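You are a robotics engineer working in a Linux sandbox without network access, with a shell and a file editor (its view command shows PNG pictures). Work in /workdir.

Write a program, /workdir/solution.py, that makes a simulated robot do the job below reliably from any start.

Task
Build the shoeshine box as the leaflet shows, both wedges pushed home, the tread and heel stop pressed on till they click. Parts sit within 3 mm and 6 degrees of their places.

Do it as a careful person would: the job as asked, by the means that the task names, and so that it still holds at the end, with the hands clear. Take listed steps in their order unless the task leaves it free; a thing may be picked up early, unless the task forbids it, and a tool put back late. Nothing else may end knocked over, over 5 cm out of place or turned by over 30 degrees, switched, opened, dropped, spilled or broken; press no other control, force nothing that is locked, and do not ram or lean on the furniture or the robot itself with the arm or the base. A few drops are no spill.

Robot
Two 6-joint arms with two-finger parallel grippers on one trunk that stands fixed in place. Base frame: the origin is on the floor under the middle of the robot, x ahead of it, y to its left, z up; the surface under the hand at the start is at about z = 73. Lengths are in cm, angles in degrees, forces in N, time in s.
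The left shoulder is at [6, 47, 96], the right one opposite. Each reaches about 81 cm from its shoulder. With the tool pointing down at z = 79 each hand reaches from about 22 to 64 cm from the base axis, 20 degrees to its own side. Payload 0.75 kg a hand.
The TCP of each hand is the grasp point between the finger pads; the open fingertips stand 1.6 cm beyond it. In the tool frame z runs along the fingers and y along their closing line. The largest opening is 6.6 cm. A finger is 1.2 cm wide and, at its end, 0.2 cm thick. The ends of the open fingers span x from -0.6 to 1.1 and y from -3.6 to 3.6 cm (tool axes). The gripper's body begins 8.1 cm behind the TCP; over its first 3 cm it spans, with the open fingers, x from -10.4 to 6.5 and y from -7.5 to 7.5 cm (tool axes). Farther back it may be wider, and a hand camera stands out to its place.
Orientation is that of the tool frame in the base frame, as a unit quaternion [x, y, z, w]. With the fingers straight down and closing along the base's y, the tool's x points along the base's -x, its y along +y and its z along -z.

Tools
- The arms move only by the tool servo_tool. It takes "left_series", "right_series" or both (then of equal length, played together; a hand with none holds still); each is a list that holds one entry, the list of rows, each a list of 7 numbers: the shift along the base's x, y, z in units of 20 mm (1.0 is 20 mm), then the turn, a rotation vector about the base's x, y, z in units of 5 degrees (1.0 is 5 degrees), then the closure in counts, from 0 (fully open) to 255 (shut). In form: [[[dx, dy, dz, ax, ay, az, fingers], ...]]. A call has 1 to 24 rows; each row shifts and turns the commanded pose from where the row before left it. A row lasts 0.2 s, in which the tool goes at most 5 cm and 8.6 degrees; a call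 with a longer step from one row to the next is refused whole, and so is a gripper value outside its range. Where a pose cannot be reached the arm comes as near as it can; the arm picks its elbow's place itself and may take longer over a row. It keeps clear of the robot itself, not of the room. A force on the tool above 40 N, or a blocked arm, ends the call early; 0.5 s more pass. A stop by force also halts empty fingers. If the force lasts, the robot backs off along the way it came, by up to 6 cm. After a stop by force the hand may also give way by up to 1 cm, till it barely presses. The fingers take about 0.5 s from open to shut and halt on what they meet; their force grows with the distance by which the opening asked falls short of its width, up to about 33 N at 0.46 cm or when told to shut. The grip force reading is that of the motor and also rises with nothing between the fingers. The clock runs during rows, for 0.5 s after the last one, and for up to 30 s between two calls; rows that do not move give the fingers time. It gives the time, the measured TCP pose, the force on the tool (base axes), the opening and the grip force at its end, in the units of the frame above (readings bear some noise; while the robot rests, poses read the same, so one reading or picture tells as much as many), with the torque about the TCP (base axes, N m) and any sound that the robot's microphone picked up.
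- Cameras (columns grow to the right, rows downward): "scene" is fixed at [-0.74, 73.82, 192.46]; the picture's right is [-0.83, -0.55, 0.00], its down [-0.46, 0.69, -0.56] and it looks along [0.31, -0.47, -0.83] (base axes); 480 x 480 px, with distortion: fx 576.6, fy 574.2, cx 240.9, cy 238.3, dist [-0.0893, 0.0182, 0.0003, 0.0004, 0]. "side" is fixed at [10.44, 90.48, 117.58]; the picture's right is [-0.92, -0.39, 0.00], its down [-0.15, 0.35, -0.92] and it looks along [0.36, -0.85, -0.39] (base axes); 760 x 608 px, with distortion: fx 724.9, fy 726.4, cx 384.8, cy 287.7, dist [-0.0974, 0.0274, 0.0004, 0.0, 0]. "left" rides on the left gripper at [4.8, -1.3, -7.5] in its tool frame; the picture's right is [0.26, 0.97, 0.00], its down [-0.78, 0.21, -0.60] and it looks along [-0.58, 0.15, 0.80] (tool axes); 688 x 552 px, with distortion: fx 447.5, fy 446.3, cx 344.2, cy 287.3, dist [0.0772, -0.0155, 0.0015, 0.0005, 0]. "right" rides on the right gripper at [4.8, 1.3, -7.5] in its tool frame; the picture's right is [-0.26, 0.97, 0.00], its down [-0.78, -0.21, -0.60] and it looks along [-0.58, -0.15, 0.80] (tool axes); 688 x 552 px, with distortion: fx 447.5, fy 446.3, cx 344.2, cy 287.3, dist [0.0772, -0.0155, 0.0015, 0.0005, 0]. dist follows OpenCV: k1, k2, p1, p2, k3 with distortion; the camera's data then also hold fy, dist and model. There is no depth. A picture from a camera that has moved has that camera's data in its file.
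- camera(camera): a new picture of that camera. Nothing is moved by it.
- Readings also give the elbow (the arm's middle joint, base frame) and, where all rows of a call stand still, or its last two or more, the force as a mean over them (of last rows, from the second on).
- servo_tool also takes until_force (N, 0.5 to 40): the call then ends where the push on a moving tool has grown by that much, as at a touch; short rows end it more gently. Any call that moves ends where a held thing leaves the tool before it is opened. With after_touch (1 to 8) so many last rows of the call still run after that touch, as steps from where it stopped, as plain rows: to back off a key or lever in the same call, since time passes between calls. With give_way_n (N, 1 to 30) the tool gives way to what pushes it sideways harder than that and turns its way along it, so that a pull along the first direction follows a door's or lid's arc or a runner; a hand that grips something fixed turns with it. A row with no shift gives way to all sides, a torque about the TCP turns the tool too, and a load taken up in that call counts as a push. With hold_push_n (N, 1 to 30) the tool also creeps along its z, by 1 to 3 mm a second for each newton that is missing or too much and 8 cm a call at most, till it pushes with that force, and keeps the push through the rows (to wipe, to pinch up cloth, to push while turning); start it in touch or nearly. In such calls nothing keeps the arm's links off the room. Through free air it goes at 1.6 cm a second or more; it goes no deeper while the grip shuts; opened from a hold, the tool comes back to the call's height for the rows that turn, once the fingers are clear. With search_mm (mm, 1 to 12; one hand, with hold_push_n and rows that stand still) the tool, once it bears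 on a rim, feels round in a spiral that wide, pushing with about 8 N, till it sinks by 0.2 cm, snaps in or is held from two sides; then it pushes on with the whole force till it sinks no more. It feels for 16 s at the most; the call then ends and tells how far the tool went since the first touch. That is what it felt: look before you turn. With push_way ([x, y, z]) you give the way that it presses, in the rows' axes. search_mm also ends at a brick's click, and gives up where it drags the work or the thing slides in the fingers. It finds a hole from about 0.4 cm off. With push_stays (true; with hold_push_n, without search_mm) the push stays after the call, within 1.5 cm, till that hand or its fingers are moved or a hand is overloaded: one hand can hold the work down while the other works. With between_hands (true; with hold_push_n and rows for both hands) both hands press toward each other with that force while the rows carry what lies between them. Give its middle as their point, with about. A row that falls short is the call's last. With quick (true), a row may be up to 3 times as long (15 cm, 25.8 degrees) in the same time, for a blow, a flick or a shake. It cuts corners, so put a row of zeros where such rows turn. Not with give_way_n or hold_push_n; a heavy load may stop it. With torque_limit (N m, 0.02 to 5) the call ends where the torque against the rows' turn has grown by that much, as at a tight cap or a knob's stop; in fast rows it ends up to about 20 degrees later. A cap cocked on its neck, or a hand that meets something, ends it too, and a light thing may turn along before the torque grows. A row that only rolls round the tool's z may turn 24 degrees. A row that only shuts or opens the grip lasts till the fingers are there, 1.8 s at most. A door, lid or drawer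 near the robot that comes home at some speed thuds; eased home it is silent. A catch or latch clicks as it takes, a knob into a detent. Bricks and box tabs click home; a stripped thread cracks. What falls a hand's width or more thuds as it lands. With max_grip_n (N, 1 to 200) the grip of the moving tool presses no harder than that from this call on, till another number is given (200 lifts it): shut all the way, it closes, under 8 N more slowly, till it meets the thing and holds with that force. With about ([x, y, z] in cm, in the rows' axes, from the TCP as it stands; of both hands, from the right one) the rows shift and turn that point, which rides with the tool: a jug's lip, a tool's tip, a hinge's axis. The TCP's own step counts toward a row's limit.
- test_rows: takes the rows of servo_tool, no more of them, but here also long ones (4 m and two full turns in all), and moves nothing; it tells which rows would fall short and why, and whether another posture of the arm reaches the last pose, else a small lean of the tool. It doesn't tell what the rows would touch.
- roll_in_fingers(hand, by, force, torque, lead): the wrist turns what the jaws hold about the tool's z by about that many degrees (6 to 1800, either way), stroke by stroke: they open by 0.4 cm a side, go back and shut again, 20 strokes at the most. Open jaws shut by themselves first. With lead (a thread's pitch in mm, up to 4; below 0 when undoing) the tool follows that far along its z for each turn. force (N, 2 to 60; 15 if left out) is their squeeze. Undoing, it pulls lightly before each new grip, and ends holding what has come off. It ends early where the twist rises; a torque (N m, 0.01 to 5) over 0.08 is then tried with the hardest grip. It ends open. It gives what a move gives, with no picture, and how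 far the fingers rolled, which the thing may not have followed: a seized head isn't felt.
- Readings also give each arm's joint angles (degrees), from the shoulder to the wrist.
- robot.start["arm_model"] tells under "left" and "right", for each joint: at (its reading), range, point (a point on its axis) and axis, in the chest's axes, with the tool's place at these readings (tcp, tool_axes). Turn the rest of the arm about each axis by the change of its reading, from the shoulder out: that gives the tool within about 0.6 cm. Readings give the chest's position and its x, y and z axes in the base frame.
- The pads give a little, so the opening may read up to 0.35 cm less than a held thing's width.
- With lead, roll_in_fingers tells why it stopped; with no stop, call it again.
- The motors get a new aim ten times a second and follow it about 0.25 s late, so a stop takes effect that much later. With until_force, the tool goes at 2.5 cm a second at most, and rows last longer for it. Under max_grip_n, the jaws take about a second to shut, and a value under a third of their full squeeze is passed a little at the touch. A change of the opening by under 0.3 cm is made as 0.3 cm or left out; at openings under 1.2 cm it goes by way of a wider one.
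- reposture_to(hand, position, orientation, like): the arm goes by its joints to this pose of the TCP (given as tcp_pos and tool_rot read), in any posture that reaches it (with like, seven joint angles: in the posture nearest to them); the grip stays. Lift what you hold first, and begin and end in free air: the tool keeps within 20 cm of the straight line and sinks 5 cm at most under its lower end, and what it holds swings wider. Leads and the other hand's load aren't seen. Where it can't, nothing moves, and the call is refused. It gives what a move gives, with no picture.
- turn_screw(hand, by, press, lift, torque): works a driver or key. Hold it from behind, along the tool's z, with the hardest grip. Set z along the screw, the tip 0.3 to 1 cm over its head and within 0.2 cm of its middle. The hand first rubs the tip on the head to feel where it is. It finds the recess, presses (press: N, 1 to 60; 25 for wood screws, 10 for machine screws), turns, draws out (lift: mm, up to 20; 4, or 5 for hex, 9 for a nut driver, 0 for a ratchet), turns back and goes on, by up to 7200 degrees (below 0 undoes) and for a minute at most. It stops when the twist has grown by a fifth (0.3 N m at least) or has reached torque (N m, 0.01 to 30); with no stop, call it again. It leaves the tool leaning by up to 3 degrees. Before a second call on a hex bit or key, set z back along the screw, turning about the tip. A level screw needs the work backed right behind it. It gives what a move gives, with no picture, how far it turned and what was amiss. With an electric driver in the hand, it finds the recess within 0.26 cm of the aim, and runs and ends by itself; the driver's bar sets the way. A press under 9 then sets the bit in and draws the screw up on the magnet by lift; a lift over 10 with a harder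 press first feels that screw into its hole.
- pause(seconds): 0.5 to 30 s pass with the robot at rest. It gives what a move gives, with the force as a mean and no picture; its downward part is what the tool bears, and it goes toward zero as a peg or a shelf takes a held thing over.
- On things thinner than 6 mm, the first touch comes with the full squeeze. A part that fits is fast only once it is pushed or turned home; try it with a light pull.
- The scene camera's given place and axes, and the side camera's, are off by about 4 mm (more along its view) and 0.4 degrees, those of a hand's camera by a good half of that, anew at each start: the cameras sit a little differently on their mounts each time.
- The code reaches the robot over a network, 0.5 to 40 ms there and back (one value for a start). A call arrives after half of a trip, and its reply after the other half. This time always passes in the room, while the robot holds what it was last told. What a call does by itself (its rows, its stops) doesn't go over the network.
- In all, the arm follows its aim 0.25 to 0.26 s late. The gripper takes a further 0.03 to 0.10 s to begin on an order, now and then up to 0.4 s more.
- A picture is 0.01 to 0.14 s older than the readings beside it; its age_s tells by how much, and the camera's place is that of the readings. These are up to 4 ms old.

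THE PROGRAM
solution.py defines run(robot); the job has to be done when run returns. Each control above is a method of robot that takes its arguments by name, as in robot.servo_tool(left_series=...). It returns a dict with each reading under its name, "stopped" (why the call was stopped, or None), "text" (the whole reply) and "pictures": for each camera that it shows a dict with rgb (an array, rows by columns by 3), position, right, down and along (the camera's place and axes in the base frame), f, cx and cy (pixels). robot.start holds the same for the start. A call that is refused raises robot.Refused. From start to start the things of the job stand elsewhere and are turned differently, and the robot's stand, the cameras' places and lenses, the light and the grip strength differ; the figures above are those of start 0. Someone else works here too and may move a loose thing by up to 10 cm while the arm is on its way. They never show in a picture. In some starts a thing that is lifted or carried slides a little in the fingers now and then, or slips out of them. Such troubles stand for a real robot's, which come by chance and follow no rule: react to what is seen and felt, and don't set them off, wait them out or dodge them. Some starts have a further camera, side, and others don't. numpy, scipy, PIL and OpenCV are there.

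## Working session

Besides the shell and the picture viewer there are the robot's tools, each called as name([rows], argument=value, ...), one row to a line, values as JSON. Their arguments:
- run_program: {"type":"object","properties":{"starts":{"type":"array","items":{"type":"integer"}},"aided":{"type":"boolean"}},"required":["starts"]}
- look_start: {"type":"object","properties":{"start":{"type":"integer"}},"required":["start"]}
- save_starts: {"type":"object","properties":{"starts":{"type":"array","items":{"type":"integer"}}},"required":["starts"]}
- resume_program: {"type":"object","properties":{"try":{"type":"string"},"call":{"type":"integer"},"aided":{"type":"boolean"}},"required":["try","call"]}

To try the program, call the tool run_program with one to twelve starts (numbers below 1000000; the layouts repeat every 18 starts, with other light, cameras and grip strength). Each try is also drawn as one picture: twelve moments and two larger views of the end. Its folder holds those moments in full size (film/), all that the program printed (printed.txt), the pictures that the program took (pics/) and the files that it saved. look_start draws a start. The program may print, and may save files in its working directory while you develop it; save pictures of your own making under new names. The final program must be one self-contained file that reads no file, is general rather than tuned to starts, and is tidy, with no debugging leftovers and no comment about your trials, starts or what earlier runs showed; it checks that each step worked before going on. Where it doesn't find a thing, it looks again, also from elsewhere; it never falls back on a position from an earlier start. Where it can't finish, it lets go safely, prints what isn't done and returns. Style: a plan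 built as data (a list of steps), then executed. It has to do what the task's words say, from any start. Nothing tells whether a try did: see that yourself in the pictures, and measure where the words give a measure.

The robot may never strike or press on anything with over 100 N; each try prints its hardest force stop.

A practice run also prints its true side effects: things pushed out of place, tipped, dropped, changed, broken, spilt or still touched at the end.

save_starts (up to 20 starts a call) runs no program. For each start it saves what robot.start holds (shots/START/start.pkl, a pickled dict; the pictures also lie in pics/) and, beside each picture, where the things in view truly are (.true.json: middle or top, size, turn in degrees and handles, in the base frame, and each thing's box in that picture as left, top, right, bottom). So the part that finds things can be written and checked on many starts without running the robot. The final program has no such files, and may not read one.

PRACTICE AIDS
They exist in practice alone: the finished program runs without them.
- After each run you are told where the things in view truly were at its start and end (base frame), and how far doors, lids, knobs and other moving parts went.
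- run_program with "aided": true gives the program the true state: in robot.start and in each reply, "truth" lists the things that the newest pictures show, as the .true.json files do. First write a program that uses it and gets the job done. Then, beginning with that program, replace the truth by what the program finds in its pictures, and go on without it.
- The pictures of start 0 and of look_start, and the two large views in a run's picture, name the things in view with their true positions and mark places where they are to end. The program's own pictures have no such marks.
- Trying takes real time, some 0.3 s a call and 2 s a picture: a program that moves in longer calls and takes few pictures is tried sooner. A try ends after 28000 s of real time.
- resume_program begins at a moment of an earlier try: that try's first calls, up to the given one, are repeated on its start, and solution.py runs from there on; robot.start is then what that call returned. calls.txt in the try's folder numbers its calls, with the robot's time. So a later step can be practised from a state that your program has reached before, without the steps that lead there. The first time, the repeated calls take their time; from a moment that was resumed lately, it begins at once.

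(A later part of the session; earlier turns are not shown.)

```bash
cd /workdir; cut -c1-700 runs/011*/out.txt | head -90
```

```text
  62 above off [-0.08  0.04  0.45  0.    0.15  0.01] dq [ 0.05  0.03  0.01  0.29  0.01 -0.24] F [ 4.7  0.7 -4.3] tau [-0.34  0.3  -1.59  0.06 -0.38  0.12] None
  63 press 0.0 off [ 0.1   0.02  0.42 -0.03 -0.03  0.42] dq [-0.1  -0.88 -0.11  6.35  0.45 -6.91] F [-5.16 -2.56  5.6 ] tau [-0.13 -0.51  1.87 -0.09  0.68 -0.14] None
  64 press 0.5 off [ 0.12  0.02  0.39 -0.24 -0.7  -0.  ] dq [ 0.3  -1.92  0.28  5.7   0.97 -5.62] F [-19.28  -3.95  25.09] tau [ 0.47 -3.    6.    0.35  1.58  0.1 ] None
  65 press 1.0 off [ 0.07  0.12  0.39 -0.41 -0.78  0.12] dq [ 0.32 -0.57 -0.3  -0.3   0.05  0.39] F [-16.1  -2.5  15.9] tau [ 0.94 -1.34  5.31  0.16  0.67 -0.08] stopped in row 2 (right hand): the force on the tool passed its limit at 50 N (the readings are from after the stop); the commanded pose is now the measured one
  66 press 1.5 off [ 0.03  0.1   0.38 -0.49 -1.27 -0.13] dq [ 0.32 -0.57 -0.3  -0.3   0.06  0.39] F [-27.89  -3.89  31.33] tau [ 1.56 -3.71  8.36  0.48  0.49  0.11] stopped in row 3 (right hand): the force on the tool passed its limit at 52 N (the readings are from after the stop); the commanded pose is now the measured one
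  67 press 2.0 off [ 0.01  0.09  0.33 -0.67 -1.45 -0.3 ] dq [ 0.32 -0.57 -0.3  -0.3   0.07  0.39] F [-6.4 -1.2  9.8] tau [ 0.17 -1.46  1.75  0.23  0.09  0.14] stopped in row 2 (right hand): the force on the tool passed its limit at 48 N (the readings are from after the stop); the commanded pose is now the measured one
  68 press 2.5 off [ 0.03  0.12  0.37 -0.67 -1.69 -0.3 ] dq [ 0.32 -0.57 -0.3  -0.3   0.07  0.39] F [-5.4 -0.2  8. ] tau [ 0.4  -1.18  1.4   0.22 -0.2   0.13] stopped in row 2 (right hand): the force on the tool passed its limit at 50 N (the readings are from after the stop); the commanded pose is now the measured one
  69 above off [ 0.19  0.29  0.79 -0.02 -0.54  0.53] dq [ 0.27 -0.25 -0.1  -0.15  0.12  0.09] F [-2.2 -0.2 -0.6] tau [ 0.18  0.74  1.21 -0.06  0.4  -0.1 ] None
  70 hold off [ 0.3   0.24  0.38 -0.02 -1.96 -0.43] dq [  0.67   0.76   0.51 -22.35  -0.45  23.59] F [-11.39  -2.3   11.46] tau [ 0.62 -0.99  3.81  0.04  0.07 -0.12] stopped in row 5 (right hand): the force on the tool passed its limit at 57 N (the readings are from after the stop); the commanded pose is now the measured one
  70 [('stopped', 'stopped in row 5 (right hand): the force on the tool passed its limit at 57 N (the readings are from after the stop); the commanded pose is now the measured one'), ('clock', 130.1), ('right_tcp_pos', [35.56, -36.98, 74.89]), ('right_tool_rot', [-0.015, 0.987, 0.012, 0.157]), ('right_wrist_force', [-5.7, -2.2, 7.3]), ('right_mean force', [-11.39, -2.3, 11.46]), ('right_torque', [0.08, 0.22, 0.16]), ('right_opening', 0.0), ('right_finger_force', 0.0), ('right_joint angles', [22.1, 19.5, 0.0, 141.8, -75.4, 5.4, 94.9]), ('right_elbow', [20.51, -41.11, 122.31]), ("right joints allow a turn about the tool's z of", [90.0, -270.0]), ('stops so far', '5, the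 hardest at 57 N'), ('st
  71 after off [ 0.29  0.26  0.42  0.01 -1.94 -0.43] dq [  0.67   0.66   0.5  -21.45  -0.45  22.69] F [-4.73 -1.6   4.65] tau [ 0.11 -0.33  1.7  -0.03  0.17 -0.1 ] None
  72 lifted off [-0.18  0.46  3.11  0.73 -0.26 -0.19] dq [ 0.47  0.96  0.46 -7.25 -1.68  8.36] F [ 7.32  2.37 -7.68] tau [ 0.16  0.65 -2.45 -0.19 -1.29 -0.11] None
  77 above off [ 0.01  0.07  0.57  0.09  0.03 -0.02] dq [ 0.02 -0.04 -0.04  0.07  0.07 -0.02] F [-4.4 -2.1  0.2] tau [-0.07  0.74  1.87 -0.02  0.83 -0.03] None
  78 press 0.0 off [ 0.17  0.15  0.4   0.41 -0.33 -0.03] dq [-0.02 -0.5  -0.13  0.37  0.15 -0.26] F [-1.45 -0.39  4.75] tau [ 0.13 -1.32  0.01 -0.09  0.64 -0.06] None
  79 press 0.5 off [ 0.21  0.16  0.36  0.39 -0.56 -0.04] dq [ 0.03 -1.17 -0.05  0.21  0.53 -0.09] F [-5.32 -1.72 15.36] tau [ 0.19 -4.84 -0.37 -0.02  1.49 -0.02] None
  80 press 1.0 off [ 0.24  0.17  0.34  0.51 -0.57 -0.04] dq [-0.03 -1.83 -0.07  0.38  1.15 -0.27] F [-7.43 -2.6  27.91] tau [ 0.21 -9.31 -1.69  0.01  2.18 -0.04] None
  81 press 1.5 off [ 0.23  0.21  0.37  0.64 -0.46 -0.14] dq [ 0.02 -0.74 -0.28  0.08 -0.16 -0.02] F [-8.89 -3.98 36.07] tau [ -0.19 -13.25  -3.5   -0.01   1.62   0.1 ] stopped in row 3 (right hand): the force on the tool passed its limit at 40 N (the readings are from after the stop); the commanded pose is now the measured one
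  82 press 2.0 off [ 0.38  0.23  0.38  0.73 -0.92 -0.04] dq [ 0.02 -0.74 -0.28  0.08 -0.16 -0.02] F [-14.79  -5.94  31.4 ] tau [  0.02 -10.19  -0.05   0.11   2.74   0.08] stopped in row 3 (right hand): the force on the tool passed its limit at 40 N (the readings are from after the stop); the commanded pose is now the measured one
  83 press 2.5 off [ 0.42  0.24  0.39  0.72 -1.04 -0.04] dq [ 0.02 -0.74 -0.28  0.08 -0.16 -0.02] F [-18.03  -7.69  40.28] tau [ -0.13 -13.29  -0.47   0.06   3.3    0.08] stopped in row 3 (right hand): the force on the tool passed its limit at 40 N (the readings are from after the stop); the commanded pose is now the measured one
  84 above off [ 0.33  0.21  0.8   0.53 -0.79 -0.02] dq [-0.   -0.19 -0.1   0.15 -0.24 -0.1 ] F [ 5.3  2.2 -3.4] tau [-0.09  0.65 -1.34  0.11 -0.77  0.08] None
  85 hold off [ 0.74  0.32  0.36  0.91 -1.85 -0.06] dq [-0.05  0.45 -0.14  0.07 -1.98 -0.05] F [-2.93 -0.62 14.11] tau [ 0.15 -4.64 -1.02  0.18  1.17  0.06] None
  85 [('stopped', None), ('clock', 153.3), ('right_tcp_pos', [45.0, -30.75, 76.02]), ('right_tool_rot', [-0.009, 0.999, -0.005, 0.03]), ('right_wrist_force', [-5.0, -2.6, 20.0]), ('right_mean force', [-2.93, -0.62, 14.11]), ('right_torque', [-0.16, 0.73, -0.08]), ('right_opening', 0.02), ('right_finger_force', 0.8), ('right_joint angles', [23.5, 32.2, 0.0, 105.6, -3.0, 39.2, 24.6]), ('right_elbow', [25.3, -38.6, 118.21]), ("right joints allow a turn about the tool's z of", [150.0, -200.0]), ('stops so far', '8, the hardest at 57 N')]
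  86 after off [ 0.74  0.31  0.35  0.89 -2.09 -0.07] dq [-0.    0.38  0.05 -0.1  -2.3   0.13] F [-5.24 -2.2  20.68] tau [-0.08 -6.87 -1.26  0.07  1.63  0.05] None
  87 lifted off [ 0.31  0.16  1.81  0.58 -0.77  0.15] dq [-0.07  2.36  0.34 -0.01 -3.23 -0.06] F [ 7.62  3.77 -8.05] tau [ 0.27  1.43 -2.15 -0.01 -2.01 -0.03] None
  91 above off [ 0.07  0.03  0.6   0.12 -0.23  0.33] dq [-0.04 -0.03 -0.01  0.46 -0.07 -0.7 ] F [-10.6  -3.7   3.9] tau [ 0.76 -0.27  2.61 -0.08  1.16 -0.09] None
  92 press 0.0 off [ 0.1   0.02  0.54  0.14 -0.23  0.36] dq [-0.12 -0.62  0.04  0.7   0.38 -1.04] F [-9.65 -3.96 11.23] tau [ 0.53 -3.75  0.87 -0.1   1.18 -0.13] None
  93 press 0.5 off [ 0.12  0.08  0.57  0.28 -0.33  0.02] dq [-0.02 -1.29  0.18 -0.07  0.69  0.14] F [-16.14  -7.43  19.23] tau [ 0.28 -6.79  1.11  0.1   1.62  0.06] None
  94 press 1.0 off [ 0.13  0.05  0.48  0.15 -0.37  0.03] dq [-0.02 -1.86  0.33 -0.75  1.1   0.73] F [-22.55 -11.37  25.97] tau [-0.11 -8.88  2.    0.03  2.38  0.04] None
  95 press 1.5 off [ 0.2   0.11  0.63  0.12 -0.55 -0.08] dq [ 0.09 -0.76 -0.31 -0.35 -0.23  0.31] F [-1.8 -1.1  3.3] tau [-0.18 -1.52 -0.32  0.12 -0.04  0.11] stopped in row 2 (right hand): the force on the tool passed its limit at 40 N (the readings are from after the stop); the commanded pose is now the measured one
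  96 press 2.0 off [ 0.47  0.27  0.57  0.43 -1.59 -0.21] dq [ 0.09 -0.77 -0.31 -0.35 -0.24  0.31] F [-18.21  -8.57  22.82] tau [ 0.08 -9.    0.21  0.16  0.96  0.13] stopped in row 3 (right hand): the force on the tool passed its limit at 40 N (the readings are from after the stop); the commanded pose is now the measured one
  97 press 2.5 off [ 0.63  0.35  0.58  0.68 -1.74 -0.17] dq [ 0.09 -0.77 -0.31 -0.35 -0.24  0.31] F [-26.15 -12.54  26.37] tau [ 0.1  -9.06  2.53  0.08  2.23  0.08] stopped in row 3 (right hand): the force on the tool passed its limit at 40 N (the readings are from after the stop); the commanded pose is now the measured one
  98 above off [ 0.21  0.28  1.09  0.45 -1.11  0.19] dq [ 0.1  -0.31  0.12  0.24 -0.47 -0.28] F [ 1.   0.8 -1.6] tau [ 0.24  0.8   0.18 -0.08  0.1  -0.09] None
  99 hold off [ 0.39  0.33  0.52  0.79 -1.58  0.26] dq [ 0.    0.59 -0.08  1.84 -1.67 -1.98] F [-14.74  -6.71  13.79] tau [ 0.4  -4.07  2.17 -0.1   1.77 -0.09] None
  99 [('stopped', None), ('clock', 174.7), ('right_tcp_pos', [57.98, -21.53, 74.96]), ('right_tool_rot', [0.018, 0.96, 0.143, 0.242]), ('right_wrist_force', [-22.3, -10.1, 20.9]), ('right_mean force', [-14.74, -6.71, 13.79]), ('right_torque', [-0.22, 0.45, 0.13]), ('right_opening', 0.02), ('right_finger_force', 0.6), ('right_joint angles', [25.3, 45.7, 0.0, 88.5, 10.1, 13.5, 18.3]), ('right_elbow', [29.19, -36.09, 112.7]), ("right joints allow a turn about the tool's z of", [160.0, -190.0]), ('stops so far', '11, the hardest at 57 N')]
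 100 after off [ 0.43  0.35  0.54  0.73 -1.58  0.36] dq [ 0.01  0.64 -0.24  1.73 -1.52 -1.97] F [-21.25  -9.12  20.68] tau [ 0.82 -6.69  2.46 -0.09  2.15 -0.12] None
 101 lifted off [ 0.08  0.19  1.16  0.13 -0.31  0.2 ] dq [ 0.04  3.34 -0.48  1.04 -2.64 -1.13] F [ 6.58  2.59 -9.33] tau [-0.39  3.57 -0.    0.04 -0.62  0.06] None
```

```bash
cd /workdir
cat >> dev/lab.py <<'E'
exec(open('/workdir/dev/logw.py').read()); exec(open('/workdir/dev/hooks.py').read())
def runviews(run,cal,first=0):
    """call number -> View"""
    L=readlog(f'/workdir/runs/{run}/log.pkl'); V={}; last=L[0][2]
    for i,(n,kw,r) in enumerate(L):
        if 'left_tcp_pos' in r: last=r
        for c,p in r['pictures'].items():
            if c in SIDES and n!='start':
                p=dict(p,rgb=cv2.imdecode(p['rgb'],1)[...,::-1].copy()); V[i+first]=View(c,p,{h:(readq(last,h),last[h+'_opening']) for h in SIDES},cal)
    return V
def fingers(v,im,scale=1):
    for h,a in v.arms.items():
        for s in (1,-1):
            P=carry(forward(h,a.q),(finger_points(np.linspace(1.6,-3.9,12))+Y*a.opening/2)*(1,s,1)); u,ok=v.project(P)
            for p in u[ok]: cv2.circle(im,tuple(int(round(b)) for b in (p+.5)*scale-.5),1,(0,255,255),-1)
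    return im
def crop(v,im,point,r,scale=1):
    u=((v.project(np.array([point]))[0][0]+.5)*scale).astype(int); r=int(r*scale); im=cv2.copyMakeBorder(im,2*r+900,2*r+900,2*r+900,2*r+900,0); u+=2*r+900
    return im[u[1]-r:u[1]+r,u[0]-r:u[0]+r]
E
python - <<'E'
exec(open('/workdir/dev/lab.py').read())
shop,_=restore('runs/010_start17/ck56.pkl'); cal=shop.rig.calibration; print(cal)
V=runviews('010_start17',cal); ims=[]
for k,v in V.items():
    if k>56 and len(ims)<8:
        tip=carry(forward('left',v.arms['left'].q),[0,0,1]); 
        if v.project(tip[None])[1][0]: print(k,v.side); ims.append(crop(v,fingers(v,overlay(v,[],2,gamma=.6),2),tip,170 if v.side=='left' else 85,2)); ims[-1]=cv2.resize(ims[-1],(380,380),interpolation=cv2.INTER_AREA)
sheet(ims,4)
E
```

```text
{'left': array([ 1.32,  0.55, -0.61, -4.89,  1.44, -4.18,  0.03,  0.35,  0.16, -0.05, -0.07, -0.  ]), 'right': array([-0.84, -0.13, -0.78,  3.14,  1.75, -2.12,  0.04,  0.12,  0.05,  0.04, -0.02, -0.05])}
59 left
63 left
66 left
79 left
92 left
99 right
100 left
101 right
```

View /tmp/a.png

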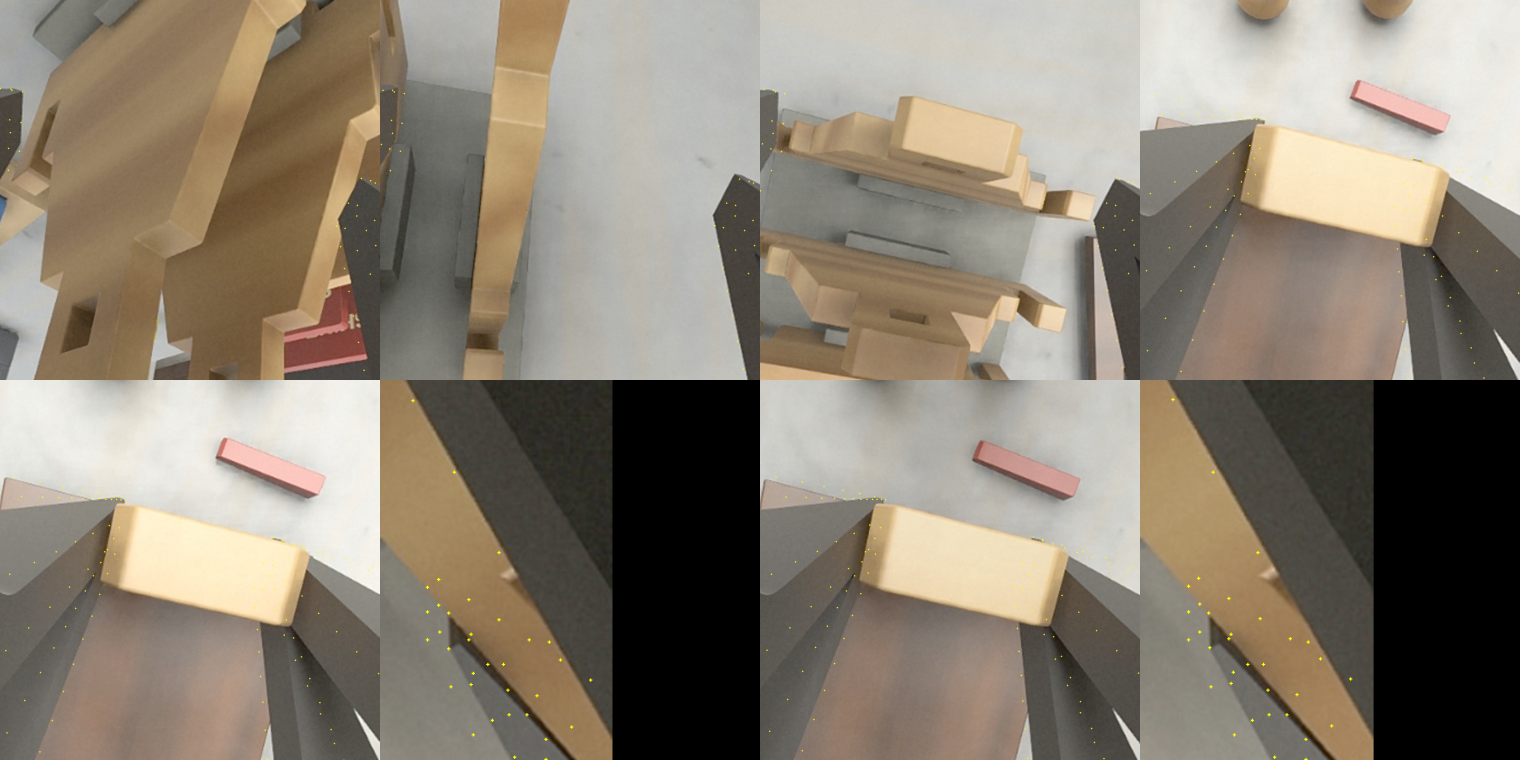

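```bash
cd /workdir; cat > /tmp/e3.py <<'E'
def run(robot):
    shop,label=begin(robot,('010_start17',56)); rig=shop.rig; L,a=shop.arms
    try:
        G=pointing(-Z,unit([-1,1,0]),np.array([34,-4,73.]),73)
        rig.grip(a,0); shop.travel(a,solve(a.side,shifted(G,4*Z))); rig.settle(a,shifted(G,1.2*Z))
        tip=carry(a.tool,[0,0,1.6])
        Q,C=vantages(shop.scene,L,a,tip,(16,20,25)); eyes=(forward('left',Q)@camera_mount('left'))[:,:3,3]; d=unit(tip-eyes)
        for want in (unit([-.7,-.7,-.4]),unit([.6,-.7,-.4])):
            k=(d@want-.02*C).argmax(); note(d[k],C[k]); shop.travel(L,Q[k]); rig.call('pause',seconds=1); shop.picture(L); note('pic')
            rig.grip(a,6.6); rig.call('pause',seconds=1); shop.picture(L); note('pic'); rig.grip(a,0)
        for dz in np.arange(.9,-.3,-.1):
            rig.slide(a,shifted(G,dz*Z),.1); note(round(dz,1),twist_to(G,a.tool),rig.reply['right_mean force'] if 'right_mean force' in rig.reply else rig.reply['right_wrist_force'])
            if twist_to(G,a.tool)[2]>dz+.35: break
        shop.picture(L); note('pic'); rig.slide(a,shifted(G,3*Z))
    except Exception: traceback.print_exc(file=sys.stdout)
E
python dev/build.py dev/logw.py dev/hooks.py /tmp/e3.py
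```

```text
(no output)
```

resume_program(try="010_start17", call=56)

```text
start 17: the program ran to its end; ended at 167 s after 35 calls; force stops 0; side effects: none; picture: runs/012_start17/film.png
truly, at the start (base frame, cm): box floor middle [45.2, 8.3, 73.8], turned 102.0 degrees; red side board middle [24.9, 36.9, 77.3], turned -94.0 degrees; red side board middle [30.3, 36.5, 77.3], turned -94.0 degrees; divider middle [35.7, 36.2, 77.3], turned -94.0 degrees; divider middle [41.1, 35.8, 77.3], turned -94.0 degrees; end board middle [46.5, 35.4, 83.2], turned -94.0 degrees; end board middle [51.8, 35.1, 83.2], turned -94.0 degrees; bridge board middle [26.1, -1.1, 73.7], turned -88.0 degrees; red wedge middle [44.5, -10.3, 73.8], turned -175.0 degrees; pillar middle [48.0, -15.3, 75.8], turned -39.0 degrees; red wedge middle [33.3, -12.0, 73.8], turned 76.0 degrees; pillar middle [53.9, -12.1, 75.8], turned -167.0 degrees; footrest middle [27.0, -31.5, 73.6], turned -90.0 degrees; brass heel stop middle [32.9, -17.8, 73.7], turned 74.0 degrees; rubber tread middle [25.9, -23.7, 74.6], turned 63.0 degrees; board stand middle [38.4, 36.0, 74.6], turned -94.0 degrees
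truly, at the end (base frame, cm): box floor middle [45.2, 8.3, 73.8], turned 102.0 degrees; red side board middle [24.9, 36.9, 77.3], turned -94.0 degrees; red side board middle [30.3, 36.5, 77.3], turned -94.0 degrees; divider middle [35.7, 36.2, 77.3], turned -94.0 degrees; divider middle [41.1, 35.8, 77.3], turned -94.0 degrees; end board middle [46.5, 35.4, 83.2], turned -94.0 degrees; end board middle [51.8, 35.1, 83.2], turned -94.0 degrees; bridge board middle [26.1, -1.1, 73.7], turned -88.0 degrees; red wedge middle [44.5, -10.3, 73.8], turned -175.0 degrees; pillar middle [48.0, -15.3, 75.8], turned -39.0 degrees; red wedge middle [33.3, -12.0, 73.8], turned 76.0 degrees; pillar middle [53.9, -12.1, 75.8], turned -167.0 degrees; footrest middle [27.0, -31.5, 73.6], turned -90.0 degrees; brass heel stop middle [32.9, -17.8, 73.7], turned 74.0 degrees; rubber tread middle [25.9, -23.7, 74.6], turned 63.0 degrees; board stand middle [38.4, 36.0, 74.6], turned -94.0 degrees
```

```bash
cd /workdir; cut -c1-300 runs/012*/out.txt | head -90; python - <<'E'
exec(open('/workdir/dev/lab.py').read())
shop,_=restore('runs/010_start17/ck56.pkl'); cal=shop.rig.calibration
V=runviews('012_start17',cal,56); ims=[]
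for k,v in V.items():
    tip=carry(forward('right',v.arms['right'].q),[0,0,0]); print(k,v.eye)
    ims.append(crop(v,fingers(v,overlay(v,[],3,gamma=.6),3),tip,85,3))
sheet(ims,3)
E
```

```text
  62 [-0.17 -0.96 -0.21] 0.89
  66 pic
  69 pic
  70 [ 0.15 -0.88 -0.45] 0.52
  73 pic
  76 pic
  78 0.9 [-0.01 -0.1   1.   -0.18  0.22 -0.02] [0.1, -0.3, -1.7]
  79 0.8 [ 0.03 -0.05  0.98  0.    0.04 -0.03] [-5.0, -7.4, -1.7]
  80 0.7 [-0.01 -0.09  0.84 -0.18  0.21 -0.03] [-1.5, -1.8, -1.8]
  81 0.6 [ 0.02 -0.02  0.61 -0.    0.03  0.05] [0.7, 1.1, -0.5]
  82 0.5 [ 0.01 -0.03  0.61 -0.04  0.14  0.06] [1.2, 2.6, -2.2]
  83 0.4 [ 0.05  0.03  0.57  0.26 -0.    0.05] [2.1, 3.6, 0.0]
  84 0.3 [ 0.04 -0.02  0.42  0.14 -0.05  0.04] [-0.4, -0.6, -0.8]
  85 0.2 [ 0.04 -0.02  0.34  0.14 -0.05  0.03] [0.9, 1.9, -1.7]
  86 0.1 [ 0.08  0.08  0.18  0.14 -0.05  0.03] [-0.5, 0.8, -1.9]
  87 0.0 [ 0.08  0.08  0.17  0.14 -0.05  0.03] [0.9, 1.2, -2.8]
  88 -0.1 [ 0.08  0.07  0.17  0.14 -0.05  0.03] [5.1, 8.6, -1.3]
  89 -0.2 [ 0.08  0.07  0.17  0.25 -0.01  0.03] [4.8, 6.6, 2.2]
  90 pic
66 [38.47 20.09 79.81]
69 [38.5  20.08 79.82]
73 [30.56 18.07 85.47]
76 [30.54 18.09 85.48]
90 [30.54 18.11 85.57]
```

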